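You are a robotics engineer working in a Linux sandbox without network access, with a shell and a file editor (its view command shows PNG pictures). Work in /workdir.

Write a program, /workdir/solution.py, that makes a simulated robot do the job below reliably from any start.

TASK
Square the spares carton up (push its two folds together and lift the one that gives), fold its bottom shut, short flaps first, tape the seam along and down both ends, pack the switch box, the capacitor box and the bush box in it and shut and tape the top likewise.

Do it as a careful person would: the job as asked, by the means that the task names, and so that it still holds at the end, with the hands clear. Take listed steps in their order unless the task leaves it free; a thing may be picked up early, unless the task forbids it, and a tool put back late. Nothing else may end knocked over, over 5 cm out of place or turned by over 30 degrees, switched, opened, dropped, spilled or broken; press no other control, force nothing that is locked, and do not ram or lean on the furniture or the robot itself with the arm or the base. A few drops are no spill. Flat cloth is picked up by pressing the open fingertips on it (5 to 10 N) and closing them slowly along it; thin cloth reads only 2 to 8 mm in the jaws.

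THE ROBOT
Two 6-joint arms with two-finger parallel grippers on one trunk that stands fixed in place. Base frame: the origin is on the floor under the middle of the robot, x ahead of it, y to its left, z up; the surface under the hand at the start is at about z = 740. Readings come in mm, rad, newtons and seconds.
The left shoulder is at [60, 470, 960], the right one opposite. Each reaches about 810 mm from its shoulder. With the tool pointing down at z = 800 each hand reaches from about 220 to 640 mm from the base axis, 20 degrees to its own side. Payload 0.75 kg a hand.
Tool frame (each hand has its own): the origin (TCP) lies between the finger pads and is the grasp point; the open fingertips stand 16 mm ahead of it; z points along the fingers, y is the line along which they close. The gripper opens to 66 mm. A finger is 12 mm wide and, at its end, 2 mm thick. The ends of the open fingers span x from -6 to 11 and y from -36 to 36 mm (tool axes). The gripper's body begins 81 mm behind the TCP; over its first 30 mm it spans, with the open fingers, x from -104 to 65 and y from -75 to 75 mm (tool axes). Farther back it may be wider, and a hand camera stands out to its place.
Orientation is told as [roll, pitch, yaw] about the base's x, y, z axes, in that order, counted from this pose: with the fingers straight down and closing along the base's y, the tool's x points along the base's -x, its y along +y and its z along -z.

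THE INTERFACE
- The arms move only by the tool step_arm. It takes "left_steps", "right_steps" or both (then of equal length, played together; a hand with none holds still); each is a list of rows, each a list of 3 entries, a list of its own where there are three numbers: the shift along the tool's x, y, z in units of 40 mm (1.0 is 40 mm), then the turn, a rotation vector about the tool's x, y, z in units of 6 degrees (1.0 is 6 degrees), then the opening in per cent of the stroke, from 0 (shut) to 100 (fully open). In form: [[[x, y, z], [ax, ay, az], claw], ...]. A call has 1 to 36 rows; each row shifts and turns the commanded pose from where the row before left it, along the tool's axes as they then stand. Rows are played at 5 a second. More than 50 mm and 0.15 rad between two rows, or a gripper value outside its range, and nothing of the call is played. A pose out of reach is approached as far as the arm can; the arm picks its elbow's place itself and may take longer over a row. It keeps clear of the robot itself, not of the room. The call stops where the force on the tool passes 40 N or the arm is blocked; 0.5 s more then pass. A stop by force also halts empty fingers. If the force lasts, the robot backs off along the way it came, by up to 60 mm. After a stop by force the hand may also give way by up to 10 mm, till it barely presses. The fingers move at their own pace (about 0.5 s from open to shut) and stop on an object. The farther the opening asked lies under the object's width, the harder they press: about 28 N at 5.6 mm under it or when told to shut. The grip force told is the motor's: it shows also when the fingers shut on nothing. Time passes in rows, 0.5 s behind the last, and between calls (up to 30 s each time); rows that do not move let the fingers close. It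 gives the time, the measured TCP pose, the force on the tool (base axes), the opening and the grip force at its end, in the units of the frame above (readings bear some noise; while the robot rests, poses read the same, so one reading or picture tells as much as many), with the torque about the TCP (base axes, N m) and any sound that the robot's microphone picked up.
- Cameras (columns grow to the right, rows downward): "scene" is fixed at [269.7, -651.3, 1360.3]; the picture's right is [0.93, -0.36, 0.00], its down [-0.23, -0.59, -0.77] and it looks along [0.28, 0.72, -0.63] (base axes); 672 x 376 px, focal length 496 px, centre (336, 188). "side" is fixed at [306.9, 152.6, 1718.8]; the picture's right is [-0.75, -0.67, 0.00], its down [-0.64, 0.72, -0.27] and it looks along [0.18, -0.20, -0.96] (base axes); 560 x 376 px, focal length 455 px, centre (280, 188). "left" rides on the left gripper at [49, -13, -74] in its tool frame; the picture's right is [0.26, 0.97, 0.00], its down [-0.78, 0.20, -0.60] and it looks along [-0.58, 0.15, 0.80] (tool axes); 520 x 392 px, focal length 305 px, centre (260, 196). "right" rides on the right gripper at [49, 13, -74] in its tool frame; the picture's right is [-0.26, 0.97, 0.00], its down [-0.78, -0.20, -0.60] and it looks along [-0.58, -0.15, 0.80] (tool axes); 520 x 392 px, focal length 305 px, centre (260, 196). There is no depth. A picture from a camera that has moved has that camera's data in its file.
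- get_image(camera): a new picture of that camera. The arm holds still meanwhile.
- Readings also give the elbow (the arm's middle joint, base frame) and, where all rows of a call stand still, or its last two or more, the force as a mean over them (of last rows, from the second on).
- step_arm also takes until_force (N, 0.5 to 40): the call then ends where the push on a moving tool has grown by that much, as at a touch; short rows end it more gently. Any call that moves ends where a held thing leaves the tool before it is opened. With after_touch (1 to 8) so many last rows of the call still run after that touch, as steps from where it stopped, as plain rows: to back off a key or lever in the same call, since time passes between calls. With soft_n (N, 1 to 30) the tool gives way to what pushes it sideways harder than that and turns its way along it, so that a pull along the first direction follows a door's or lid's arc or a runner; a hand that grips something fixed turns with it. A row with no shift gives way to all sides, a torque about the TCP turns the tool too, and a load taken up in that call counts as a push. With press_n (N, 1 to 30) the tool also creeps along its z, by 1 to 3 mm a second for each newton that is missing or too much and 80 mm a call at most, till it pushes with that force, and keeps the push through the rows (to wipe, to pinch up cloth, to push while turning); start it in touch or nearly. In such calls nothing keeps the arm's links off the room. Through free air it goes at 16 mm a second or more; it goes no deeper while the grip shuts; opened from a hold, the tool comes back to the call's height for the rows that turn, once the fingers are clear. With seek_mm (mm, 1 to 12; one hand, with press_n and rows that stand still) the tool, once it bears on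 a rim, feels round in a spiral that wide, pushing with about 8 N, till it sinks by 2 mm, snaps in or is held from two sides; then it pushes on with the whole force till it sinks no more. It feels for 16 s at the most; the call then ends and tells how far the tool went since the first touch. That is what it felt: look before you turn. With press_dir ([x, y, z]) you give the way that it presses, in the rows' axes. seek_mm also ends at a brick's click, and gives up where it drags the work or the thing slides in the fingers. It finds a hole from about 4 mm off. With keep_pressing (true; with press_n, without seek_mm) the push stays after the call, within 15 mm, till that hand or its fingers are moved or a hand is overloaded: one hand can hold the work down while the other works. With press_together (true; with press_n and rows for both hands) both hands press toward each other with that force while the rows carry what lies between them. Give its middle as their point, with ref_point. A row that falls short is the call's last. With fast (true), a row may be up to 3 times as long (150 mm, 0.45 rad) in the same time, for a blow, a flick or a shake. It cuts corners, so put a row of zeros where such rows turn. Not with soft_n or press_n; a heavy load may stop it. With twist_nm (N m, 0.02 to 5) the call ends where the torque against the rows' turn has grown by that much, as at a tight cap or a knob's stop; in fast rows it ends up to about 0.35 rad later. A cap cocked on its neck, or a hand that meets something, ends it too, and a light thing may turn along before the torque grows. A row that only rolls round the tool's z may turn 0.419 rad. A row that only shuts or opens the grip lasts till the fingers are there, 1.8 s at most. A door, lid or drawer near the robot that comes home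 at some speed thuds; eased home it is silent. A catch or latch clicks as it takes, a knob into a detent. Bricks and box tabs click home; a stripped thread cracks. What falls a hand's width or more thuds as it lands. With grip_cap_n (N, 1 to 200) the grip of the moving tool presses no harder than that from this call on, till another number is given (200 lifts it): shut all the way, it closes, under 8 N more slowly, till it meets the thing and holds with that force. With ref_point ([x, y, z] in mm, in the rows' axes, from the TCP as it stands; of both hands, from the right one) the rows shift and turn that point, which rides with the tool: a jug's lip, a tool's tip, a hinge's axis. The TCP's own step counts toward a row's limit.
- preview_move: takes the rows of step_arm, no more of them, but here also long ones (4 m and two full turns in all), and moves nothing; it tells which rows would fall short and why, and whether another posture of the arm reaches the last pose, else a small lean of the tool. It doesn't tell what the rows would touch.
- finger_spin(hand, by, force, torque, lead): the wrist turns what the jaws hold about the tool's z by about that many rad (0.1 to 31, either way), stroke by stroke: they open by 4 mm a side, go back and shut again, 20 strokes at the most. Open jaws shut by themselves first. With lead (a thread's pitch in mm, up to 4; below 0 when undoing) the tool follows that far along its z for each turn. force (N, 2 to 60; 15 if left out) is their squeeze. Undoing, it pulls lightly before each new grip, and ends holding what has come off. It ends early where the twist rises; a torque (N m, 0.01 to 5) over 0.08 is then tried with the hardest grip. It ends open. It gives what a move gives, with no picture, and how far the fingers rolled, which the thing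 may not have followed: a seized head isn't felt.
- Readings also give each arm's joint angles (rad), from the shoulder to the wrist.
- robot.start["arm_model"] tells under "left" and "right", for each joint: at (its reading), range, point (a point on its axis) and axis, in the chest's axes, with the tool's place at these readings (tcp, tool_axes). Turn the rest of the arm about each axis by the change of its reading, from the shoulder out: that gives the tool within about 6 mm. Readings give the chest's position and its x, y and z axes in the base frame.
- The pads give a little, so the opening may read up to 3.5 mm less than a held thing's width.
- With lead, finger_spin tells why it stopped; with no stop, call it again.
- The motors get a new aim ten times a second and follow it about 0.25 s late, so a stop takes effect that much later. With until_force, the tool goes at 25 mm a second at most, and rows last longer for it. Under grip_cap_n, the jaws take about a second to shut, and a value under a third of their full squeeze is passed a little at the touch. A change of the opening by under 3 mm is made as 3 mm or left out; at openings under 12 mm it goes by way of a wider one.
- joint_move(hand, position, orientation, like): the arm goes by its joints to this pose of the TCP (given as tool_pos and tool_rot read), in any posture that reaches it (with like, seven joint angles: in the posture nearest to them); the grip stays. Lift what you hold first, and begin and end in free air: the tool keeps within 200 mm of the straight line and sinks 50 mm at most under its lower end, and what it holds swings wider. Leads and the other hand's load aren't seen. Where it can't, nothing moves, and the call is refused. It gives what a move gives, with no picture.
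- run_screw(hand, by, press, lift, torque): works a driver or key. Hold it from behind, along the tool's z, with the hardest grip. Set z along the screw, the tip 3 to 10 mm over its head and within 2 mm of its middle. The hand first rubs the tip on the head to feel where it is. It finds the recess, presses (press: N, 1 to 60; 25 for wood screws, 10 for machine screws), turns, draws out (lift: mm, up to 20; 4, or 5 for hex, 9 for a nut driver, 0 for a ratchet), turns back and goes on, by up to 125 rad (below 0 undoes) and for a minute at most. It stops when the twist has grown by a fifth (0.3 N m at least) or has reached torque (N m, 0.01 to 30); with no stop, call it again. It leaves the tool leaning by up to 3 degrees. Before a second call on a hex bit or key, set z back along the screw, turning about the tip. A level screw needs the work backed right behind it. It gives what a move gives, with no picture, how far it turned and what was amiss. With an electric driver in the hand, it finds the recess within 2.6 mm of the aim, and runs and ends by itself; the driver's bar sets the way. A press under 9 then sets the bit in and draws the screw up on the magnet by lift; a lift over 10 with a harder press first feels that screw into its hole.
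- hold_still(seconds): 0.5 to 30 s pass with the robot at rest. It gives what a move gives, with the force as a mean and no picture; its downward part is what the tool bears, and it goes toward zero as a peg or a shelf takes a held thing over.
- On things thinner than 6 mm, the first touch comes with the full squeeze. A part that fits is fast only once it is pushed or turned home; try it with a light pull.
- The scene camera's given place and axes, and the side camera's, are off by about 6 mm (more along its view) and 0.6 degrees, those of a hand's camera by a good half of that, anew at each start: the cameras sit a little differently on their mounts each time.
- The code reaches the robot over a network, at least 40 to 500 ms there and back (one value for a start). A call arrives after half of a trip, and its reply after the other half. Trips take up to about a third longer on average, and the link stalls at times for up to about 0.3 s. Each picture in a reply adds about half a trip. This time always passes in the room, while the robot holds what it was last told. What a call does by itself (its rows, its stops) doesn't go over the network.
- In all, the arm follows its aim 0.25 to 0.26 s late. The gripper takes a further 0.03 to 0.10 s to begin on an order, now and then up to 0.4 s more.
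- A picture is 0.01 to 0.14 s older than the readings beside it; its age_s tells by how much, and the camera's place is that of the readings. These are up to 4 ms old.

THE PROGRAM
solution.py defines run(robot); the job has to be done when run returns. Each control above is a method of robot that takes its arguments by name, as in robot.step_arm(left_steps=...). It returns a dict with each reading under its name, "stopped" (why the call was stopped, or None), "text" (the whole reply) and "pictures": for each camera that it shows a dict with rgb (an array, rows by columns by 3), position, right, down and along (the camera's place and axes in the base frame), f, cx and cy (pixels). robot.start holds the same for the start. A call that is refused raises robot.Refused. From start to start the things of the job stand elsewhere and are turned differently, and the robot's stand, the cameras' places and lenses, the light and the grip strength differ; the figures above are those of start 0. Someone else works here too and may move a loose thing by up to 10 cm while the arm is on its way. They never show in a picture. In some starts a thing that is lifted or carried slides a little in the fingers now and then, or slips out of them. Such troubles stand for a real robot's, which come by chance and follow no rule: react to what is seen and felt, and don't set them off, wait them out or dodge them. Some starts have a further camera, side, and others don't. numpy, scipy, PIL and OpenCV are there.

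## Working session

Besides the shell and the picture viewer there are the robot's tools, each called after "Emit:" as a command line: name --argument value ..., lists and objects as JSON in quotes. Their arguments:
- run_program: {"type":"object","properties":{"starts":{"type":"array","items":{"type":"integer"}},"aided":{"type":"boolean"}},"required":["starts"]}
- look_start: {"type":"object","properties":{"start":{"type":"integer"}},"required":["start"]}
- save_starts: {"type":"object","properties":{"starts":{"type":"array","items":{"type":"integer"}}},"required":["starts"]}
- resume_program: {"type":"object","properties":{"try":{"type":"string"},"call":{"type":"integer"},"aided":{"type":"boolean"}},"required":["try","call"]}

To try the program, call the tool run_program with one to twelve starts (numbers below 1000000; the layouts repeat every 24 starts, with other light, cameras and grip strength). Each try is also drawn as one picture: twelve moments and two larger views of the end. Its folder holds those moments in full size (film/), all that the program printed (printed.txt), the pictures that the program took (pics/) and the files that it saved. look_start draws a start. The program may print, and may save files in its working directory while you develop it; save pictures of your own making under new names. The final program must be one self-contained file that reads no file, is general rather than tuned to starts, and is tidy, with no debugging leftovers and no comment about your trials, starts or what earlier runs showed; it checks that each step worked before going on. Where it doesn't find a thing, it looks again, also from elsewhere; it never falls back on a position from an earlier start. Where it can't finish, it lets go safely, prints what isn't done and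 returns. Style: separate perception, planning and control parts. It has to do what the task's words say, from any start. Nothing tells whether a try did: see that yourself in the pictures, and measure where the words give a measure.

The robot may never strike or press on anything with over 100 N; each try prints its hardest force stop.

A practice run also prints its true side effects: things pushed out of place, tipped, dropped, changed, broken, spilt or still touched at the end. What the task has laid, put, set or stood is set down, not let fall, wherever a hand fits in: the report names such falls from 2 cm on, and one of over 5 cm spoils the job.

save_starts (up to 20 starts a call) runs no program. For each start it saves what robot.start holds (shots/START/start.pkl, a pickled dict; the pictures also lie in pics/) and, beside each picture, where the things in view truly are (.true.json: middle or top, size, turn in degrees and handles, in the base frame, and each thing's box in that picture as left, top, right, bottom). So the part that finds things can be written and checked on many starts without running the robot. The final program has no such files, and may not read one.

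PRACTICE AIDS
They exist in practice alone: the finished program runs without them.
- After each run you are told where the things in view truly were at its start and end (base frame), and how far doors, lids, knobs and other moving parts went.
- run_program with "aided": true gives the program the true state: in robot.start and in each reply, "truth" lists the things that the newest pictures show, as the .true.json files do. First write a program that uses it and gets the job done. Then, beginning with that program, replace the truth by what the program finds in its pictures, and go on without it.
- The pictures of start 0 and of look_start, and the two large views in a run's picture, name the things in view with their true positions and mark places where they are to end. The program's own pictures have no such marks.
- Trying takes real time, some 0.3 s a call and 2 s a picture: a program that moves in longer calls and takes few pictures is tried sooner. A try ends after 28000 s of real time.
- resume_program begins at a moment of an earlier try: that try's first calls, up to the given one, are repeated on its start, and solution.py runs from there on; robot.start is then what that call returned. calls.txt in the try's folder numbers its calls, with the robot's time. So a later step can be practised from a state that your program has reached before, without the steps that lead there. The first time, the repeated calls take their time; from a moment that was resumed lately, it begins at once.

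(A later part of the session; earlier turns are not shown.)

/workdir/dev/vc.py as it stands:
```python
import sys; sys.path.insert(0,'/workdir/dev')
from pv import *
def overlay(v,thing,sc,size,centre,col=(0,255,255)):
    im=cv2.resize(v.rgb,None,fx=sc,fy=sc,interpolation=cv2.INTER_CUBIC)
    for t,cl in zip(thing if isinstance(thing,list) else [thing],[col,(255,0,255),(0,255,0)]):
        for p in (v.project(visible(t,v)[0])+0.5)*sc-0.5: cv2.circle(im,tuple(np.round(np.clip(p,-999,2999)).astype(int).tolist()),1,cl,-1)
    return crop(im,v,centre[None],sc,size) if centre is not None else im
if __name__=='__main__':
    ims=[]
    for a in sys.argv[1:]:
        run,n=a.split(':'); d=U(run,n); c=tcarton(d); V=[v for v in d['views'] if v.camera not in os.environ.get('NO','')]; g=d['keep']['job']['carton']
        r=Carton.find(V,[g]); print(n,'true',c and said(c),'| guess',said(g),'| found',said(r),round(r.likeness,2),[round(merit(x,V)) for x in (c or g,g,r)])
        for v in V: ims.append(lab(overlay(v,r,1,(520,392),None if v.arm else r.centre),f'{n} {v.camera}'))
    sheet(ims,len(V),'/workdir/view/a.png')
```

Emit:
run_program --starts '[9,6,7,19,1,11]' --aided true

```text
start 9: the program ran to its end; ended at 704 s after 355 calls; force stops 0; side effects: none; picture: runs/073_start9/film.png
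truly, at the start (base frame, mm): spares carton middle [405.0, 38.0, 742.0], turned -68.0 degrees; switch box middle [543.0, 274.0, 762.0], turned -97.0 degrees; spares carton inside top [366.0, 22.0, 818.0], turned -68.0 degrees; capacitor box middle [376.0, 304.0, 761.0], turned -104.0 degrees; bush box middle [459.0, 289.0, 759.0], turned -100.0 degrees; spares carton left bottom flap middle [315.0, 39.0, 748.0], turned to 0.0 degrees (shut 90.0, open 0.0); spares carton front bottom flap middle [325.0, 5.0, 742.0], turned to 0.0 degrees (shut 90.0, open 0.0); spares tray middle [459.0, 289.0, 746.0], turned -100.0 degrees; spares carton left wall middle [392.0, 71.0, 748.0], turned to 2.0 degrees (shut 90.0, open 0.0); spares carton back bottom flap middle [382.0, -133.0, 751.0], turned to 0.0 degrees (shut 90.0, open 0.0); spares carton back wall middle [462.0, -101.0, 751.0], turned to 178.0 degrees (shut 90.0, open 0.0); spares carton right bottom flap middle [399.0, -164.0, 744.0], turned to -0.0 degrees (shut 90.0, open 0.0); spares carton left top flap middle [468.0, 102.0, 748.0], turned to 0.0 degrees (shut 90.0, open 0.0); spares carton front top flap middle [485.0, 71.0, 742.0], turned to 0.0 degrees (shut 90.0, open 0.0); spares carton right wall middle [475.0, -133.0, 744.0], turned to 2.0 degrees (shut 90.0, open 0.0); spares carton back top flap middle [542.0, -68.0, 751.0], turned to 0.0 degrees (shut 90.0, open 0.0)
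truly, at the end (base frame, mm): spares carton middle [346.0, -173.0, 864.0], turned -32.0 degrees; switch box middle [543.0, 274.0, 762.0], turned -97.0 degrees; spares carton inside top [387.0, -109.0, 906.0], turned -32.0 degrees; capacitor box middle [376.0, 304.0, 761.0], turned -104.0 degrees; bush box middle [459.0, 289.0, 759.0], turned -100.0 degrees; spares carton left bottom flap middle [325.0, -70.0, 908.0], turned to 90.0 degrees (shut 90.0, open 0.0); spares carton left wall middle [293.0, -49.0, 864.0], turned to 89.6 degrees (shut 90.0, open 0.0); spares carton right bottom flap middle [450.0, -148.0, 908.0], turned to 90.0 degrees (shut 90.0, open 0.0); spares carton right wall middle [482.0, -168.0, 864.0], turned to 89.6 degrees (shut 90.0, open 0.0); spares carton front bottom flap middle [366.0, -141.0, 912.0], turned to 90.2 degrees (shut 90.0, open 0.0); red tape gun middle [474.0, -333.0, 771.0], turned -5.0 degrees; spares carton back bottom flap middle [408.0, -76.0, 912.0], turned to 90.3 degrees (shut 90.0, open 0.0); spares carton left top flap middle [293.0, -49.0, 782.0], turned to 0.0 degrees (shut 90.0, open 0.0); spares carton right top flap middle [482.0, -168.0, 782.0], turned to 0.0 degrees (shut 90.0, open 0.0); spares carton back wall middle [429.0, -44.0, 864.0], turned to 90.4 degrees (shut 90.0, open 0.0); spares carton front top flap middle [346.0, -173.0, 778.0], turned to 1.5 degrees (shut 90.0, open 0.0)
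truly, parts that move: spares carton left bottom flap turns from 90 (shut) to 0 (open) degrees: 0 at the start, -0.8 to 134.6 on the way, 90 at the end; spares carton front bottom flap turns from 90 (shut) to 0 (open) degrees: 0 at the start, 0 to 90.3 on the way, 90.2 at the end; spares carton left wall turns from 90 (shut) to 0 (open) degrees: 2 at the start, 2 to 135 on the way, 89.6 at the end; spares carton back bottom flap turns from 90 (shut) to 0 (open) degrees: 0 at the start, 0 to 90.3 on the way, 90.3 at the end; spares carton back wall turns from 90 (shut) to 0 (open) degrees: 178 at the start, 45 to 178 on the way, 90.4 at the end; spares carton right bottom flap turns from 90 (shut) to 0 (open) degrees: -0 at the start, -0.9 to 133.9 on the way, 90 at the end; spares carton left top flap turns from 90 (shut) to 0 (open) degrees: 0 at the start, 0 to 0 on the way, 0 at the end; spares carton front top flap turns from 90 (shut) to 0 (open) degrees: 0 at the start, -2.1 to 3.4 on the way, 1.5 at the end

start 6: the program ran to its end; ended at 751 s after 354 calls; force stops 0; side effects: none; picture: runs/073_start6/film.png
truly, at the start (base frame, mm): spares carton middle [471.0, 52.0, 742.0], turned -89.0 degrees; switch box middle [567.0, 272.0, 762.0], turned -79.0 degrees; spares carton inside top [429.0, 51.0, 818.0], turned -89.0 degrees; capacitor box middle [398.0, 249.0, 761.0], turned -86.0 degrees; bush box middle [483.0, 260.0, 759.0], turned -82.0 degrees; spares carton back bottom flap middle [387.0, -99.0, 751.0], turned to 0.0 degrees (shut 90.0, open 0.0); spares carton front bottom flap middle [384.0, 51.0, 742.0], turned to 0.0 degrees (shut 90.0, open 0.0); spares carton left bottom flap middle [388.0, 86.0, 748.0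], turned to 0.0 degrees (shut 90.0, open 0.0); spares carton back wall middle [473.0, -98.0, 751.0], turned to 178.0 degrees (shut 90.0, open 0.0); spares carton left wall middle [470.0, 87.0, 748.0], turned to 2.0 degrees (shut 90.0, open 0.0); spares tray middle [483.0, 260.0, 746.0], turned -82.0 degrees; spares carton back top flap middle [559.0, -97.0, 751.0], turned to 0.0 degrees (shut 90.0, open 0.0); spares carton front top flap middle [557.0, 53.0, 742.0], turned to 0.0 degrees (shut 90.0, open 0.0); spares carton left top flap middle [553.0, 88.0, 748.0], turned to 0.0 degrees (shut 90.0, open 0.0); red tape gun middle [436.0, -309.0, 769.0], turned 13.0 degrees
truly, at the end (base frame, mm): spares carton middle [344.0, -177.0, 864.0], turned -35.0 degrees; switch box middle [567.0, 272.0, 762.0], turned -79.0 degrees; spares carton inside top [388.0, -114.0, 906.0], turned -35.0 degrees; capacitor box middle [398.0, 249.0, 761.0], turned -86.0 degrees; bush box middle [483.0, 260.0, 759.0], turned -82.0 degrees; spares carton left bottom flap middle [328.0, -73.0, 908.0], turned to 90.0 degrees (shut 90.0, open 0.0); spares carton left wall middle [297.0, -51.0, 864.0], turned to 89.5 degrees (shut 90.0, open 0.0); spares carton right bottom flap middle [449.0, -157.0, 908.0], turned to 90.0 degrees (shut 90.0, open 0.0); spares carton right wall middle [480.0, -179.0, 864.0], turned to 89.5 degrees (shut 90.0, open 0.0); spares carton front bottom flap middle [366.0, -146.0, 912.0], turned to 90.0 degrees (shut 90.0, open 0.0); red tape gun middle [469.0, -309.0, 771.0], turned 11.0 degrees; spares carton back bottom flap middle [411.0, -83.0, 912.0], turned to 90.3 degrees (shut 90.0, open 0.0); spares carton left top flap middle [297.0, -51.0, 782.0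], turned to 0.0 degrees (shut 90.0, open 0.0); spares carton right top flap middle [480.0, -179.0, 782.0], turned to 0.1 degrees (shut 90.0, open 0.0); spares carton back wall middle [433.0, -52.0, 864.0], turned to 90.5 degrees (shut 90.0, open 0.0); spares carton front top flap middle [344.0, -177.0, 778.0], turned to 0.9 degrees (shut 90.0, open 0.0)
truly, parts that move: spares carton back bottom flap turns from 90 (shut) to 0 (open) degrees: 0 at the start, 0 to 90.3 on the way, 90.3 at the end; spares carton front bottom flap turns from 90 (shut) to 0 (open) degrees: 0 at the start, 0 to 90.3 on the way, 90 at the end; spares carton left bottom flap turns from 90 (shut) to 0 (open) degrees: 0 at the start, -2.3 to 134.5 on the way, 90 at the end; spares carton back wall turns from 90 (shut) to 0 (open) degrees: 178 at the start, 45 to 178 on the way, 90.5 at the end; spares carton left wall turns from 90 (shut) to 0 (open) degrees: 2 at the start, 2 to 135 on the way, 89.5 at the end; spares carton back top flap turns from 90 (shut) to 0 (open) degrees: 0 at the start, -2.5 to 3.3 on the way, 0.3 at the end; spares carton front top flap turns from 90 (shut) to 0 (open) degrees: 0 at the start, -2.3 to 3.6 on the way, 0.9 at the end; spares carton left top flap turns from 90 (shut) to 0 (open) degrees: 0 at the start, 0 to 0 on the way, 0 at the end

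start 7: the program ran to its end; ended at 437 s after 222 calls; force stops 0; side effects: none; picture: runs/073_start7/film.png
truly, at the start (base frame, mm): spares carton middle [437.0, 4.0, 742.0], turned -108.0 degrees; switch box middle [544.0, 264.0, 762.0], turned -98.0 degrees; spares carton inside top [396.0, 16.0, 818.0], turned -108.0 degrees; capacitor box middle [377.0, 298.0, 761.0], turned -105.0 degrees; bush box middle [460.0, 281.0, 759.0], turned -102.0 degrees; spares carton front bottom flap middle [354.0, 30.0, 742.0], turned to 0.0 degrees (shut 90.0, open 0.0); spares carton back bottom flap middle [308.0, -113.0, 751.0], turned to 0.0 degrees (shut 90.0, open 0.0); spares carton left bottom flap middle [369.0, 62.0, 748.0], turned to 0.0 degrees (shut 90.0, open 0.0); spares carton back wall middle [391.0, -139.0, 751.0], turned to 178.0 degrees (shut 90.0, open 0.0); spares carton left wall middle [447.0, 37.0, 748.0], turned to 2.0 degrees (shut 90.0, open 0.0); spares carton front top flap middle [519.0, -23.0, 742.0], turned to 0.0 degrees (shut 90.0, open 0.0); spares carton left top flap middle [526.0, 12.0, 748.0], turned to 0.0 degrees (shut 90.0, open 0.0); spares carton back top flap middle [473.0, -166.0, 751.0], turned to 0.0 degrees (shut 90.0, open 0.0); spares tray middle [460.0, 281.0, 746.0], turned -102.0 degrees; red tape gun middle [445.0, -343.0, 769.0], turned 3.0 degrees
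truly, at the end (base frame, mm): spares carton middle [350.0, -170.0, 864.0], turned -35.0 degrees; switch box middle [544.0, 264.0, 762.0], turned -98.0 degrees; spares carton inside top [394.0, -107.0, 906.0], turned -35.0 degrees; capacitor box middle [377.0, 298.0, 761.0], turned -105.0 degrees; bush box middle [460.0, 281.0, 759.0], turned -102.0 degrees; spares carton front bottom flap middle [367.0, -145.0, 936.0], turned to 51.4 degrees (shut 90.0, open 0.0); spares carton back bottom flap middle [421.0, -68.0, 936.0], turned to 51.3 degrees (shut 90.0, open 0.0); spares carton left bottom flap middle [334.0, -64.0, 910.0], turned to 87.1 degrees (shut 90.0, open 0.0); spares carton right bottom flap middle [454.0, -149.0, 910.0], turned to 87.1 degrees (shut 90.0, open 0.0); spares carton left wall middle [303.0, -42.0, 864.0], turned to 89.9 degrees (shut 90.0, open 0.0); spares carton right wall middle [486.0, -171.0, 864.0], turned to 89.9 degrees (shut 90.0, open 0.0); spares carton back wall middle [438.0, -44.0, 864.0], turned to 90.1 degrees (shut 90.0, open 0.0); spares carton front top flap middle [350.0, -169.0, 778.0], turned to 0.6 degrees (shut 90.0, open 0.0); spares carton left top flap middle [303.0, -42.0, 782.0], turned to 0.0 degrees (shut 90.0, open 0.0); spares carton right top flap middle [485.0, -171.0, 782.0], turned to 0.1 degrees (shut 90.0, open 0.0); spares carton back top flap middle [438.0, -44.0, 778.0], turned to 0.3 degrees (shut 90.0, open 0.0)
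truly, parts that move: spares carton front bottom flap turns from 90 (shut) to 0 (open) degrees: 0 at the start, 0 to 90.3 on the way, 51.4 at the end; spares carton back bottom flap turns from 90 (shut) to 0 (open) degrees: 0 at the start, 0 to 90.3 on the way, 51.3 at the end; spares carton left bottom flap turns from 90 (shut) to 0 (open) degrees: 0 at the start, -1.3 to 134.1 on the way, 87.1 at the end; spares carton back wall turns from 90 (shut) to 0 (open) degrees: 178 at the start, 45 to 178 on the way, 90.1 at the end; spares carton left wall turns from 90 (shut) to 0 (open) degrees: 2 at the start, 2 to 135 on the way, 89.9 at the end; spares carton front top flap turns from 90 (shut) to 0 (open) degrees: 0 at the start, -0.9 to 1.8 on the way, 0.6 at the end; spares carton left top flap turns from 90 (shut) to 0 (open) degrees: 0 at the start, 0 to 0 on the way, 0 at the end; spares carton back top flap turns from 90 (shut) to 0 (open) degrees: 0 at the start, -0.1 to 1.9 on the way, 0.3 at the end

start 19: the program ran to its end; ended at 839 s after 392 calls; force stops 0; side effects: none; picture: runs/073_start19/film.png
truly, at the start (base frame, mm): spares carton middle [432.0, 49.0, 742.0], turned -113.0 degrees; switch box middle [539.0, 296.0, 762.0], turned -83.0 degrees; spares carton inside top [393.0, 66.0, 818.0], turned -113.0 degrees; capacitor box middle [369.0, 286.0, 761.0], turned -90.0 degrees; bush box middle [454.0, 291.0, 759.0], turned -87.0 degrees; spares carton back bottom flap middle [293.0, -55.0, 751.0], turned to 0.0 degrees (shut 90.0, open 0.0); spares carton back wall middle [373.0, -89.0, 751.0], turned to 178.0 degrees (shut 90.0, open 0.0); spares carton right wall middle [359.0, -121.0, 744.0], turned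 to 2.0 degrees (shut 90.0, open 0.0); spares carton front bottom flap middle [352.0, 83.0, 742.0], turned to 0.0 degrees (shut 90.0, open 0.0); spares tray middle [454.0, 291.0, 746.0], turned -87.0 degrees; spares carton left bottom flap middle [370.0, 114.0, 748.0], turned to 0.0 degrees (shut 90.0, open 0.0); spares carton left wall middle [445.0, 82.0, 748.0], turned to 2.0 degrees (shut 90.0, open 0.0); spares carton back top flap middle [452.0, -122.0, 751.0], turned to 0.0 degrees (shut 90.0, open 0.0); spares carton right top flap middle [435.0, -153.0, 744.0], turned to -0.0 degrees (shut 90.0, open 0.0); spares carton front top flap middle [511.0, 15.0, 742.0], turned to 0.0 degrees (shut 90.0, open 0.0); spares carton left top flap middle [521.0, 49.0, 748.0], turned to 0.0 degrees (shut 90.0, open 0.0)
truly, at the end (base frame, mm): spares carton middle [356.0, -179.0, 864.0], turned -34.0 degrees; switch box middle [539.0, 296.0, 762.0], turned -83.0 degrees; spares carton inside top [399.0, -115.0, 906.0], turned -34.0 degrees; capacitor box middle [369.0, 286.0, 761.0], turned -90.0 degrees; bush box middle [454.0, 291.0, 759.0], turned -87.0 degrees; spares carton left bottom flap middle [339.0, -75.0, 908.0], turned to 90.0 degrees (shut 90.0, open 0.0); spares carton left wall middle [307.0, -53.0, 864.0], turned to 89.4 degrees (shut 90.0, open 0.0); spares carton right bottom flap middle [461.0, -157.0, 908.0], turned to 90.0 degrees (shut 90.0, open 0.0); spares carton right wall middle [493.0, -178.0, 864.0], turned to 89.4 degrees (shut 90.0, open 0.0); spares carton front bottom flap middle [378.0, -147.0, 912.0], turned to 90.3 degrees (shut 90.0, open 0.0); red tape gun middle [469.0, -373.0, 769.0], turned -15.0 degrees; spares carton back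 bottom flap middle [422.0, -84.0, 912.0], turned to 90.3 degrees (shut 90.0, open 0.0); spares carton left top flap middle [307.0, -53.0, 782.0], turned to 0.0 degrees (shut 90.0, open 0.0); spares carton right top flap middle [492.0, -178.0, 782.0], turned to 0.0 degrees (shut 90.0, open 0.0); spares carton back wall middle [443.0, -52.0, 864.0], turned to 90.6 degrees (shut 90.0, open 0.0); spares carton front top flap middle [357.0, -178.0, 778.0], turned to 1.8 degrees (shut 90.0, open 0.0)
truly, parts that move: spares carton back bottom flap turns from 90 (shut) to 0 (open) degrees: 0 at the start, 0 to 90.3 on the way, 90.3 at the end; spares carton back wall turns from 90 (shut) to 0 (open) degrees: 178 at the start, 45 to 178 on the way, 90.6 at the end; spares carton right wall turns from 90 (shut) to 0 (open) degrees: 2 at the start, 2 to 135.1 on the way, 89.4 at the end; spares carton front bottom flap turns from 90 (shut) to 0 (open) degrees: 0 at the start, 0 to 90.3 on the way, 90.3 at the end; spares carton left bottom flap turns from 90 (shut) to 0 (open) degrees: 0 at the start, -0.1 to 135.1 on the way, 90 at the end; spares carton left wall turns from 90 (shut) to 0 (open) degrees: 2 at the start, 2 to 135.1 on the way, 89.4 at the end; spares carton back top flap turns from 90 (shut) to 0 (open) degrees: 0 at the start, -2 to 3.2 on the way, 0 at the end; spares carton right top flap turns from 90 (shut) to 0 (open) degrees: -0 at the start, -0 to 0.1 on the way, 0 at the end

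start 1: the program ran to its end; ended at 1002 s after 402 calls; force stops 0; side effects: none; picture: runs/073_start1/film.png
truly, at the start (base frame, mm): spares carton middle [402.0, 4.0, 742.0], turned -81.0 degrees; switch box middle [524.0, 292.0, 762.0], turned -69.0 degrees; spares carton inside top [360.0, -3.0, 818.0], turned -81.0 degrees; capacitor box middle [361.0, 242.0, 761.0], turned -76.0 degrees; bush box middle [442.0, 267.0, 759.0], turned -73.0 degrees; spares tray middle [442.0, 267.0, 746.0], turned -73.0 degrees; spares carton front bottom flap middle [316.0, -10.0, 742.0], turned to 0.0 degrees (shut 90.0, open 0.0); spares carton left bottom flap middle [315.0, 26.0, 748.0], turned to 0.0 degrees (shut 90.0, open 0.0); spares carton left wall middle [396.0, 39.0, 748.0], turned to 2.0 degrees (shut 90.0, open 0.0); spares carton back bottom flap middle [340.0, -158.0, 751.0], turned to 0.0 degrees (shut 90.0, open 0.0); spares carton back wall middle [425.0, -144.0, 751.0], turned to 178.0 degrees (shut 90.0, open 0.0); spares carton left top flap middle [478.0, 52.0, 748.0], turned to 0.0 degrees (shut 90.0, open 0.0); spares carton front top flap middle [487.0, 17.0, 742.0], turned to 0.0 degrees (shut 90.0, open 0.0); spares carton back top flap middle [511.0, -131.0, 751.0], turned to 0.0 degrees (shut 90.0, open 0.0); spares carton right top flap middle [512.0, -166.0, 744.0], turned to -0.0 degrees (shut 90.0, open 0.0); red tape gun middle [435.0, -321.0, 769.0], turned 13.0 degrees
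truly, at the end (base frame, mm): spares carton middle [345.0, -184.0, 864.0], turned -34.0 degrees; switch box middle [524.0, 292.0, 762.0], turned -69.0 degrees; spares carton inside top [388.0, -120.0, 906.0], turned -34.0 degrees; capacitor box middle [361.0, 242.0, 761.0], turned -76.0 degrees; bush box middle [442.0, 267.0, 759.0], turned -73.0 degrees; spares carton left bottom flap middle [328.0, -79.0, 908.0], turned to 90.0 degrees (shut 90.0, open 0.0); spares carton left wall middle [297.0, -57.0, 864.0], turned to 89.3 degrees (shut 90.0, open 0.0); spares carton right bottom flap middle [450.0, -162.0, 908.0], turned to 90.0 degrees (shut 90.0, open 0.0); spares carton right wall middle [481.0, -184.0, 864.0], turned to 89.3 degrees (shut 90.0, open 0.0); spares carton front bottom flap middle [366.0, -152.0, 912.0], turned to 90.1 degrees (shut 90.0, open 0.0); red tape gun middle [475.0, -321.0, 771.0], turned 17.0 degrees; spares carton back bottom flap middle [411.0, -89.0, 912.0], turned to 90.3 degrees (shut 90.0, open 0.0); spares carton left top flap middle [297.0, -57.0, 782.0], turned to 0.0 degrees (shut 90.0, open 0.0); spares carton right top flap middle [481.0, -184.0, 782.0], turned to 0.0 degrees (shut 90.0, open 0.0); spares carton back wall middle [433.0, -58.0, 864.0], turned to 90.7 degrees (shut 90.0, open 0.0); spares carton front top flap middle [345.0, -183.0, 778.0], turned to 1.2 degrees (shut 90.0, open 0.0)
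truly, parts that move: spares carton front bottom flap turns from 90 (shut) to 0 (open) degrees: 0 at the start, 0 to 90.3 on the way, 90.1 at the end; spares carton left bottom flap turns from 90 (shut) to 0 (open) degrees: 0 at the start, -0.5 to 134.8 on the way, 90 at the end; spares carton left wall turns from 90 (shut) to 0 (open) degrees: 2 at the start, 2 to 135 on the way, 89.3 at the end; spares carton back bottom flap turns from 90 (shut) to 0 (open) degrees: 0 at the start, 0 to 90.3 on the way, 90.3 at the end; spares carton back wall turns from 90 (shut) to 0 (open) degrees: 178 at the start, 45 to 178 on the way, 90.7 at the end; spares carton left top flap turns from 90 (shut) to 0 (open) degrees: 0 at the start, 0 to 0 on the way, 0 at the end; spares carton front top flap turns from 90 (shut) to 0 (open) degrees: 0 at the start, -1.2 to 3.3 on the way, 1.2 at the end; spares carton back top flap turns from 90 (shut) to 0 (open) degrees: 0 at the start, -1.7 to 2.5 on the way, 0.3 at the end

start 11: the program ran to its end; ended at 861 s after 392 calls; force stops 0; side effects: none; picture: runs/073_start11/film.png
truly, at the start (base frame, mm): spares carton middle [437.0, -16.0, 742.0], turned -78.0 degrees; switch box middle [514.0, 233.0, 762.0], turned -84.0 degrees; spares carton inside top [395.0, -24.0, 818.0], turned -78.0 degrees; capacitor box middle [344.0, 226.0, 761.0], turned -91.0 degrees; bush box middle [429.0, 230.0, 759.0], turned -88.0 degrees; spares tray middle [429.0, 230.0, 746.0], turned -88.0 degrees; spares carton left bottom flap middle [349.0, 2.0, 748.0], turned to 0.0 degrees (shut 90.0, open 0.0); spares carton front bottom flap middle [352.0, -33.0, 742.0], turned to 0.0 degrees (shut 90.0, open 0.0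); spares carton left wall middle [429.0, 19.0, 748.0], turned to 2.0 degrees (shut 90.0, open 0.0); spares carton back bottom flap middle [383.0, -180.0, 751.0], turned to 0.0 degrees (shut 90.0, open 0.0); spares carton left top flap middle [510.0, 35.0, 748.0], turned to 0.0 degrees (shut 90.0, open 0.0); spares carton right bottom flap middle [394.0, -214.0, 744.0], turned to -0.0 degrees (shut 90.0, open 0.0); spares carton back wall middle [467.0, -163.0, 751.0], turned to 178.0 degrees (shut 90.0, open 0.0); spares carton front top flap middle [521.0, 2.0, 742.0], turned to 0.0 degrees (shut 90.0, open 0.0); spares carton back top flap middle [552.0, -145.0, 751.0], turned to 0.0 degrees (shut 90.0, open 0.0); spares carton right top flap middle [555.0, -180.0, 744.0], turned to -0.0 degrees (shut 90.0, open 0.0)
truly, at the end (base frame, mm): spares carton middle [349.0, -183.0, 864.0], turned -34.0 degrees; switch box middle [514.0, 233.0, 762.0], turned -84.0 degrees; spares carton inside top [392.0, -119.0, 906.0], turned -34.0 degrees; capacitor box middle [344.0, 226.0, 761.0], turned -91.0 degrees; bush box middle [429.0, 230.0, 759.0], turned -88.0 degrees; spares carton right bottom flap middle [454.0, -161.0, 908.0], turned to 90.0 degrees (shut 90.0, open 0.0); spares carton front bottom flap middle [370.0, -151.0, 912.0], turned to 90.2 degrees (shut 90.0, open 0.0); spares carton right wall middle [486.0, -183.0, 864.0], turned to 89.0 degrees (shut 90.0, open 0.0); spares carton left bottom flap middle [332.0, -79.0, 908.0], turned to 90.0 degrees (shut 90.0, open 0.0); spares carton left wall middle [301.0, -57.0, 864.0], turned to 89.0 degrees (shut 90.0, open 0.0); spares carton back bottom flap middle [416.0, -89.0, 912.0], turned to 90.3 degrees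 (shut 90.0, open 0.0); red tape gun middle [472.0, -322.0, 769.0], turned -14.0 degrees; spares carton back wall middle [437.0, -57.0, 864.0], turned to 91.0 degrees (shut 90.0, open 0.0); spares carton right top flap middle [486.0, -183.0, 782.0], turned to 0.0 degrees (shut 90.0, open 0.0); spares carton left top flap middle [301.0, -57.0, 782.0], turned to 0.0 degrees (shut 90.0, open 0.0); spares carton front top flap middle [349.0, -183.0, 778.0], turned to 0.9 degrees (shut 90.0, open 0.0)
truly, parts that move: spares carton left bottom flap turns from 90 (shut) to 0 (open) degrees: 0 at the start, -0.9 to 134.3 on the way, 90 at the end; spares carton front bottom flap turns from 90 (shut) to 0 (open) degrees: 0 at the start, 0 to 90.3 on the way, 90.2 at the end; spares carton left wall turns from 90 (shut) to 0 (open) degrees: 2 at the start, 2 to 135 on the way, 89 at the end; spares carton back bottom flap turns from 90 (shut) to 0 (open) degrees: 0 at the start, 0 to 90.3 on the way, 90.3 at the end; spares carton left top flap turns from 90 (shut) to 0 (open) degrees: 0 at the start, 0 to 0 on the way, 0 at the end; spares carton right bottom flap turns from 90 (shut) to 0 (open) degrees: -0 at the start, -0.8 to 133.8 on the way, 90 at the end; spares carton back wall turns from 90 (shut) to 0 (open) degrees: 178 at the start, 45 to 178 on the way, 91 at the end; spares carton front top flap turns from 90 (shut) to 0 (open) degrees: 0 at the start, -1 to 4.2 on the way, 0.9 at the end
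```

```bash
cd /workdir; cat > tools/c.sh <<'E'
#!/bin/bash
# compact log: tools/c.sh RUN START [first STEP regex]
grep 'SEE\|STEP\|STOP\|SOUND\|UNREACH\|SHORT\|cut short\|GRIP\|BOX\|GUN\|FAILED\|DONE\|Trouble\|Error\|NOTE\|CPU' /workdir/runs/$1_start$2/log.txt | sed 's/ from call / #/; s/   SOUND //' | awk -v p="${3:-.}" '$0~p{f=1} f' | cut -c1-${W:-150} | uniq -c | sed 's/^ *1 //'
E
chmod +x tools/c.sh; tools/c.sh 073 9; echo; tools/c.sh 073 7 'turn the carton'
```

```text
GUN [595 -424] -5.8 0.29 err [-2 -1]
BOX switch box [546 267 779] 88 0.43 err [-5 -1 -1] 6
BOX capacitor box [384 298 777] 76 0.45 err [0 -1 -1] 0
BOX bush box [467 282 773] 80 0.48 err [1 -1 -1] 0
STEP draw the flat carton near #31 t38
SEE flat [408 -36] 2.4 0.86
STEP open the carton #46 t68
SEE [449 -59] yaw 0.2 lying sh 33.6 [0 0 0 0]   L0.22 err [-1 0 0 0] [0 0 0 0]
STEP square the carton #64 t98
SEE [447 -70] yaw -0.5 lying sh 91.6 [0 0 0 0]   L0.23 err [-1 -4 0 1] [0 0 0 0]
STEP stand the carton up #81 t136
SEE [365 -16] yaw 14.3 up sh 89.2 [-1 1 -1 2]   L0.24 err [-1 -1 0 1] [0 2 -1 1]
STEP fold the short flaps #98 t168
SEE [365 -15] yaw 14.4 up sh 88.7 [81 80 -2 3]   L0.28 err [-1 -1 0 0] [1 0 -2 2]
STEP fold the long flaps #113 t199
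SEE [368 -12] yaw 18.2 up sh 91.6 [87 87 54 53]   L0.28 err [0 -1 0 0] [-1 -1 2 0]
STEP turn the carton for taping #132 t239
SEE [387 -107] yaw 55.4 up sh 90.0 [87 87 54 52]   L0.30 err [-1 0 0 0] [0 0 2 0]
STEP tape the seam #146 t261
GUN [594 -423] -5.9 0.32 err [-2 -1]
GRIP [-4 -4 -3] [0 2 -1] 0.27
heard: rip
      2 heard: rip, rip, rip
      3 heard: rip
heard: snap
SEE [388 -109] yaw 55.8 up sh 90.0 [90 90 90 90]   L0.24 err [-1 -2 0 0] [0 0 0 0]
STEP tape the seam #195 t369
GUN [598 -416] -5.4 0.28 err [-2 0]
GRIP [-2 -4 2] [-1 1 -1] 0.27
heard: rip
      2 heard: rip, rip, rip
      2 heard: rip
heard: snap
SEE [389 -111] yaw 56.6 up sh 90.0 [90 90 90 90]   L0.23 err [0 -2 0 0] [0 0 0 0]
STEP tape the seam #244 t474
GUN [598 -411] -4.9 0.27 err [-1 1]
GRIP [-2 -4 2] [-1 1 -1] 0.28
heard: rip
heard: rip, rip
heard: rip, rip, rip
      2 heard: rip
heard: snap
SEE [390 -112] yaw 56.9 up sh 90.0 [90 90 90 90]   L0.23 err [-1 -1 -1 0] [0 0 0 0]
STEP tape the seam #293 t579
GUN [602 -408] -4.8 0.29 err [-2 -1]
GRIP [-1 -5 -1] [-1 2 -1] 0.27
heard: rip
      2 heard: rip, rip, rip
heard: rip
heard: rip, rip
heard: snap
SEE [391 -114] yaw 57.1 up sh 90.0 [90 90 90 90]   L0.24 err [-1 -1 -1 0] [0 0 0 0]
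STEP tape the seam #342 t683
GUN [611 -404] -4.6 0.26 err [-1 0]
   STOPPED stopped in row 6 (right hand): the held thing left the tool; the commanded pose is now the measured one
  cut short: stopped in row 6 (right hand): the held thing left the tool; the commanded pose is now the measured one
SEE [391 -115] yaw 57.2 up sh 90.0 [90 90 90 90]   L0.23 err [-1 -1 0 0] [0 0 0 0]
STEP tape the seam #355 t704
FAILED Traceback (most recent call last):
    work_through(S,W); print('DONE',f"t{b.r['t']:.0f}")
    raise Trouble(f"could not {name}")
dbg.Trouble: could not tape the seam
CPU 82 MB 310

STEP turn the carton for taping #133 t282
SEE [386 -108] yaw 54.7 up sh 90.4 [87 87 54 52]   L0.27 err [-1 -1 0 1] [0 0 2 1]
STEP tape the seam #147 t308
GUN [578 -391] 1.4 0.25 err [-3 -4]
  cut short: the tape gun was moved
SEE [386 -108] yaw 54.8 up sh 90.3 [87 87 53 52]   L0.27 err [-1 -1 0 0] [0 0 2 1]
STEP tape the seam #162 t335
GUN [579 -389] 2.4 0.29 err [-2 -2]
  cut short: the tape gun was moved
SEE [386 -108] yaw 54.8 up sh 90.3 [87 87 53 52]   L0.29 err [-1 -1 0 0] [0 0 2 1]
STEP tape the seam #177 t360
GUN [578 -390] 1.7 0.26 err [-3 -4]
  cut short: the tape gun was moved
SEE [386 -108] yaw 54.7 up sh 90.4 [87 87 52 52]   L0.28 err [-1 -1 0 0] [0 0 1 1]
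STEP tape the seam #192 t385
GUN [578 -390] 1.8 0.27 err [-3 -4]
  cut short: the tape gun was moved
SEE [386 -108] yaw 54.7 up sh 90.3 [87 87 53 52]   L0.28 err [-1 -1 0 0] [0 0 2 1]
STEP tape the seam #207 t410
GUN [575 -396] -1.2 0.22 err [-6 -9]
  cut short: the tape gun was moved
SEE [386 -108] yaw 54.8 up sh 90.4 [87 87 54 52]   L0.27 err [-1 -1 0 0] [0 0 2 1]
STEP tape the seam #222 t435
FAILED Traceback (most recent call last):
    work_through(S,W); print('DONE',f"t{b.r['t']:.0f}")
    raise Trouble(f"could not {name}")
dbg.Trouble: could not tape the seam
CPU 73 MB 310
```

```bash
cd /workdir; sed -n '/STEP tape the seam from call 147/,/STEP tape the seam from call 162/p' runs/073_start7/log.txt | cut -c1-150; sed -n '/STEP tape the seam from call 146/,/STEP tape the seam from call 195/p' runs/073_start9/log.txt | cut -c1-110; cat dev/vt.py; ls runs/073_start9/obs
```

```text
STEP tape the seam from call 147 t308
tape the seam
#148 319s |r [393 -362 802] e[2 1 -4] F[-2 -1 2] || [387 -107 864] y55 w[0 0 -100] a90 B[51 51 87 87] T[1 0 - 0]
#152 326s |r [409 -406 986] e[2 0 -3] F[-1 1 -2] || [387 -107 864] y55 w[0 0 -100] a90 B[51 51 87 87] T[1 - 0 0]
GUN [578 -391] 1.4 0.25 err [-3 -4]
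  cut short: the tape gun was moved
#156 330s |l [148 25 1068] e[0 1 -1] F[1 -4 0] |r [412 -405 984] e[3 1 -2] F[-3 -1 0] || [387 -107 864] y55 w[0 0 -100] a90 B[51 51 87 87] T[1 - 0 0]
#157 332s |r [413 -405 1065] e[1 0 -4] F[0 0 -2] || [387 -107 864] y55 w[0 0 -100] a90 B[51 51 87 87] T[1 - 0 0]
#158 335s |l [148 23 1067] e[0 2 -3] F[0 3 -2] |r [319 -183 1080] e[-1 -2 -3] F[-2 -4 -2] || [387 -107 864] y55 w[0 0 -100] a90 B[51 51 87 87] T[1 0 0
SEE [386 -108] yaw 54.8 up sh 90.3 [87 87 53 52]   L0.27 err [-1 -1 0 0] [0 0 2 1]
STEP tape the seam from call 162 t335
STEP tape the seam from call 146 t261
tape the seam
#147 270s |r [416 -369 803] e[3 3 -3] F[-2 0 1] || [388 -107 864] y56 w[0 0 -100] a90 B[52 52 87 87] T[1 0 - 0
GUN [594 -423] -5.9 0.32 err [-2 -1]
#151 273s |r [415 -366 758] e[3 4 -3] F[-3 0 1] || [388 -107 864] y56 w[0 0 -100] a90 B[52 52 87 87] T[1 0 - 0
#152 276s |r [418 -367 758] e[6 3 -3] F[-1 -1 1] o22 || [388 -107 864] y56 w[0 0 -100] a90 B[52 52 87 87] T[1 
#153 279s |r [389 -365 802] e[2 3 -4] F[2 1 -6] o22 || [388 -107 864] y56 w[0 0 -100] a90 B[52 52 87 87] T[1 0
#154 280s |r [388 -365 802] e[1 3 -4] F[1 0 -7] o22 || [388 -107 864] y56 w[0 0 -100] a90 B[52 52 87 87] T[1 0
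#155 282s |r [384 -366 850] e[2 2 -6] F[2 0 -7] o22 || [388 -107 864] y56 w[0 0 -100] a90 B[52 52 87 87] T[1 0
#156 284s |l [323 -60 1011] e[1 2 1] F[-2 6 -1] || [388 -107 864] y56 w[0 0 -100] a90 B[52 52 87 87] T[1 - 0 0
#161 288s |l [321 -63 929] e[-1 -1 3] F[-1 2 18] || [387 -108 864] y56 w[0 0 -100] a90 B[90 90 90 90] T[2 -0 0
#162 295s |r [568 -218 1116] e[1 3 -3] F[-6 -1 -7] o22 || [387 -108 864] y56 w[0 0 -100] a90 B[90 90 90 90] T[
#163 297s |r [551 -207 1034] e[0 3 -8] F[5 2 -3] o22 || [387 -108 864] y56 w[0 0 -100] a90 B[90 90 90 90] T[2 
GRIP [-4 -4 -3] [0 2 -1] 0.27
#168 300s |r [524 -184 1041] e[-1 5 -3] F[-3 -4 -5] o23 || [387 -108 864] y56 w[0 0 -100] a90 B[90 90 90 90] T
#169 302s |r [523 -184 1075] e[-1 7 -5] F[4 -2 -7] o23 || [387 -108 864] y56 w[0 0 -100] a90 B[90 90 90 90] T[
#170 306s |r [506 -178 1114] e[1 2 -8] F[2 1 -4] o22 || [387 -108 864] y56 w[0 0 -100] a90 B[90 90 90 90] T[2 
   SOUND heard: rip
#171 307s |r [506 -175 1110] e[1 2 -3] F[3 -1 5] o22 || [387 -108 864] y56 w[0 0 -100] a90 B[90 90 90 90] T[2 
   SOUND heard: rip, rip, rip
#172 311s |r [407 -109 1112] e[-2 1 -3] F[3 1 4] o22 || [387 -108 864] y56 w[0 0 -100] a90 B[90 90 90 90] T[2 
#173 314s |l [240 -4 1005] e[1 1 0] F[1 -5 0] || [388 -108 864] y56 w[0 0 -100] a90 B[90 90 90 90] T[1 - - 0]
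#174 319s |l [456 44 979] e[-1 1 1] F[-4 2 0] || [388 -108 864] y56 w[0 0 -100] a90 B[90 90 90 90] T[1 - - 0]
   SOUND heard: rip, rip, rip
#175 324s |r [247 1 1086] e[-2 0 -2] F[1 -4 1] o22 || [388 -108 864] y56 w[0 0 -100] a90 B[90 90 90 90] T[1 - 
#176 326s |l [399 -36 924] e[-1 2 -1] F[-3 4 16] || [387 -109 864] y56 w[0 0 -100] a90 B[90 90 90 90] T[2 - - 
   SOUND heard: rip
#177 330s |r [185 39 1052] e[-9 -1 -12] F[1 -5 -5] o22 || [387 -109 864] y56 w[0 0 -100] a90 B[90 90 90 90] T[
#178 332s |r [171 59 1044] e[-2 -1 0] F[0 1 -3] o22 || [387 -109 864] y56 w[0 0 -100] a90 B[90 90 90 90] T[2 -
   SOUND heard: rip
#179 334s |r [180 49 1044] e[-6 2 -1] F[-4 5 -2] o23 || [387 -109 864] y56 w[0 0 -100] a90 B[90 90 90 90] T[2 
   SOUND heard: rip
#180 336s |r [182 44 991] e[-2 0 -3] F[-4 1 -2] o23 || [388 -109 864] y56 w[0 0 -100] a90 B[90 90 90 90] T[2 -
   SOUND heard: snap
#181 340s |r [226 15 1033] e[-3 3 -8] F[-4 7 -7] o23 || [388 -109 864] y56 w[0 0 -100] a90 B[90 90 90 90] T[2 
#182 342s |r [247 1 1050] e[-4 3 -7] F[-4 8 -5] o24 || [388 -109 864] y56 w[0 0 -100] a90 B[90 90 90 90] T[2 -
#183 346s |r [283 -25 1227] e[0 -1 -6] F[-1 -3 -7] o23 || [388 -109 864] y56 w[0 0 -100] a90 B[90 90 90 90] T[
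#184 349s |l [455 45 991] e[-1 1 -2] F[-1 0 -2] || [388 -107 864] y56 w[0 0 -100] a90 B[90 90 90 90] T[1 - - 0
#185 351s |r [423 -117 1204] e[0 0 -6] F[-3 -2 -9] o22 || [388 -107 864] y56 w[0 0 -100] a90 B[90 90 90 90] T[
#186 358s |r [412 -367 849] e[0 3 -7] F[0 1 -2] o22 || [388 -107 864] y56 w[0 0 -100] a90 B[90 90 90 90] T[1 -
#187 359s |r [412 -367 790] e[0 4 -6] F[-2 0 -2] o22 || [388 -107 864] y56 w[0 0 -100] a90 B[90 90 90 90] T[1 
#188 361s |r [416 -366 758] e[4 4 -3] F[-3 0 0] o22 || [388 -107 864] y56 w[0 0 -100] a90 B[90 90 90 90] T[1 -
#189 362s |r [415 -368 756] e[3 2 -5] F[-1 -1 1] || [388 -107 864] y56 w[0 0 -100] a90 B[90 90 90 90] T[1 - - 
#190 364s |r [413 -369 806] e[1 1 -5] F[2 2 -2] || [388 -107 864] y56 w[0 0 -100] a90 B[90 90 90 90] T[1 - - 0
#191 369s |l [149 23 1071] e[-1 1 0] F[0 -5 1] |r [476 -363 1067] e[3 1 -3] F[-5 0 -1] || [388 -107 864] y56 w
SEE [388 -109] yaw 55.8 up sh 90.0 [90 90 90 90]   L0.24 err [-1 -2 0 0] [0 0 0 0]
STEP tape the seam from call 195 t369
import sys; sys.path.insert(0,'/workdir/dev')
from vc import *
def unrolled(c,v,sc=2):
    P=[]
    for o,ac,n in ((c.top-113*c.u-96*Z,Z,96),(c.top-113*c.u+2*Z,c.u,226),(c.top+113*c.u,-Z,96)):
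        im,seen=v.mapped(v.rgb,o+60*c.v,ac/sc,-c.v/sc,(n*sc,120*sc)); nrm=np.cross(ac,c.v); im=im.copy()
        if (v.place-o)@nrm*(1 if np.cross(c.u,c.v)[2]>0 else -1)<0: im[:]=0
        P.append(im)
    im=np.hstack(P); im[[36*sc,60*sc,84*sc],::6]=(0,255,255)
    for x in (46,96,322,372): im[::4,x*sc]=(0,255,255)
    return im
if __name__=='__main__':
    ims=[]
    for a in sys.argv[1:]:
        run,n=a.split(':'); d=U(run,n); V=d['views']; g=d['keep']['job']['carton']; c=Carton.find(V,[g.but(flaps=(90,)*4)])
        ims+=[lab(unrolled(c,v),f'{a} {v.camera}') for v in V]
    sheet(ims,2,'/workdir/view/a.png')
031_survey.pkl
037_confirm_flat.pkl
046_look.pkl
051_confirm_flat.pkl
064_look.pkl
069_confirm_carton_confirm_carton.pkl
081_look.pkl
087_confirm_carton_confirm_carton.pkl
098_look.pkl
103_confirm_carton_confirm_carton.pkl
113_look.pkl
118_confirm_carton_confirm_carton.pkl
132_look.pkl
137_confirm_carton_confirm_carton.pkl
146_look.pkl
150_confirm_gun.pkl
160_confirm_carton_confirm_carton.pkl
167_measure_grip.pkl
195_look.pkl
199_confirm_gun.pkl
209_confirm_carton_confirm_carton.pkl
216_measure_grip.pkl
244_look.pkl
248_confirm_gun.pkl
258_confirm_carton_confirm_carton.pkl
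265_measure_grip.pkl
293_look.pkl
297_confirm_gun.pkl
307_confirm_carton_confirm_carton.pkl
314_measure_grip.pkl
342_look.pkl
346_confirm_gun.pkl
355_look.pkl
```

```bash
cd /workdir; for s in 6 19 1 11; do echo == $s; tools/c.sh 073 $s 'STEP tape' | head -14 | tr '\n' '|' | cut -c1-420; echo; done; ls runs/073_start6/obs | sed -n 18,21p; python3 dev/vt.py 073_start9:195 073_start6:$(ls runs/073_start6/obs | awk -F_ '/look/&&$1>170{print $1+0; exit}')
```

```text
== 6
STEP tape the seam #146 t285|GUN [589 -334] 11.7 0.25 err [1 2]|  cut short: the tape gun was moved|SEE [385 -109] yaw 54.7 up sh 89.2 [87 87 53 49]   L0.22 err [-1 -1 0 -1] [0 0 2 -3]|STEP tape the seam #157 t306|GUN [589 -334] 11.7 0.23 err [1 1]|GRIP [-4 -8 2] [0 1 -2] 0.21|      4 heard: rip|      2 heard: rip, rip|heard: rip|heard: rip, rip|heard: snap|SEE [387 -108] yaw 55.1 up sh 89.2 [90 90 90 90]   L0.21 err

== 19
STEP tape the seam #147 t293|GUN [552 -454] -12.6 0.32 err [3 1]|GRIP [2 1 -3] [0 2 0] 0.31|      3 heard: rip|heard: rip, rip|heard: rip|heard: rip, rip|      4 heard: rip|heard: snap|SEE [386 -109] yaw 54.9 up sh 90.0 [90 90 90 90]   L0.21 err [0 -2 -1 0] [0 0 0 0]|STEP tape the seam #196 t404|GUN [558 -452] -12.1 0.33 err [2 0]|GRIP [2 1 -1] [0 1 0] 0.32|      3 heard: rip|

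== 1
STEP tape the seam #147 t334|GUN [591 -333] 12.8 0.3 err [1 1]|GRIP [1 0 3] [1 0 0] 0.38|      3 heard: rip|heard: rip, rip, rip|heard: rip, rip|      2 heard: rip|heard: snap|SEE [385 -108] yaw 55.6 up sh 89.8 [90 90 90 90]   L0.25 err [0 -2 0 0] [0 0 0 0]|STEP tape the seam #198 t469|GUN [592 -330] 13.0 0.3 err [1 1]|GRIP [2 0 0] [2 1 0] 0.39|      3 heard: rip|heard: rip, rip, rip|

== 11
STEP tape the seam #147 t306|GUN [587 -405] -12.3 0.37 err [1 0]|GRIP [1 1 6] [-2 0 0] 0.33|      2 heard: rip|heard: rip, rip|heard: rip|heard: rip, rip|      3 heard: rip|heard: rip, snap|SEE [386 -110] yaw 55.2 up sh 90.1 [90 90 90 90]   L0.19 err [1 -3 0 0] [0 0 0 0]|STEP tape the seam #196 t418|GUN [587 -401] -12.1 0.36 err [2 1]|GRIP [2 1 4] [-1 0 0] 0.33|      3 heard: rip|

161_confirm_gun.pkl
171_confirm_carton_confirm_carton.pkl
179_measure_grip.pkl
207_look.pkl
```

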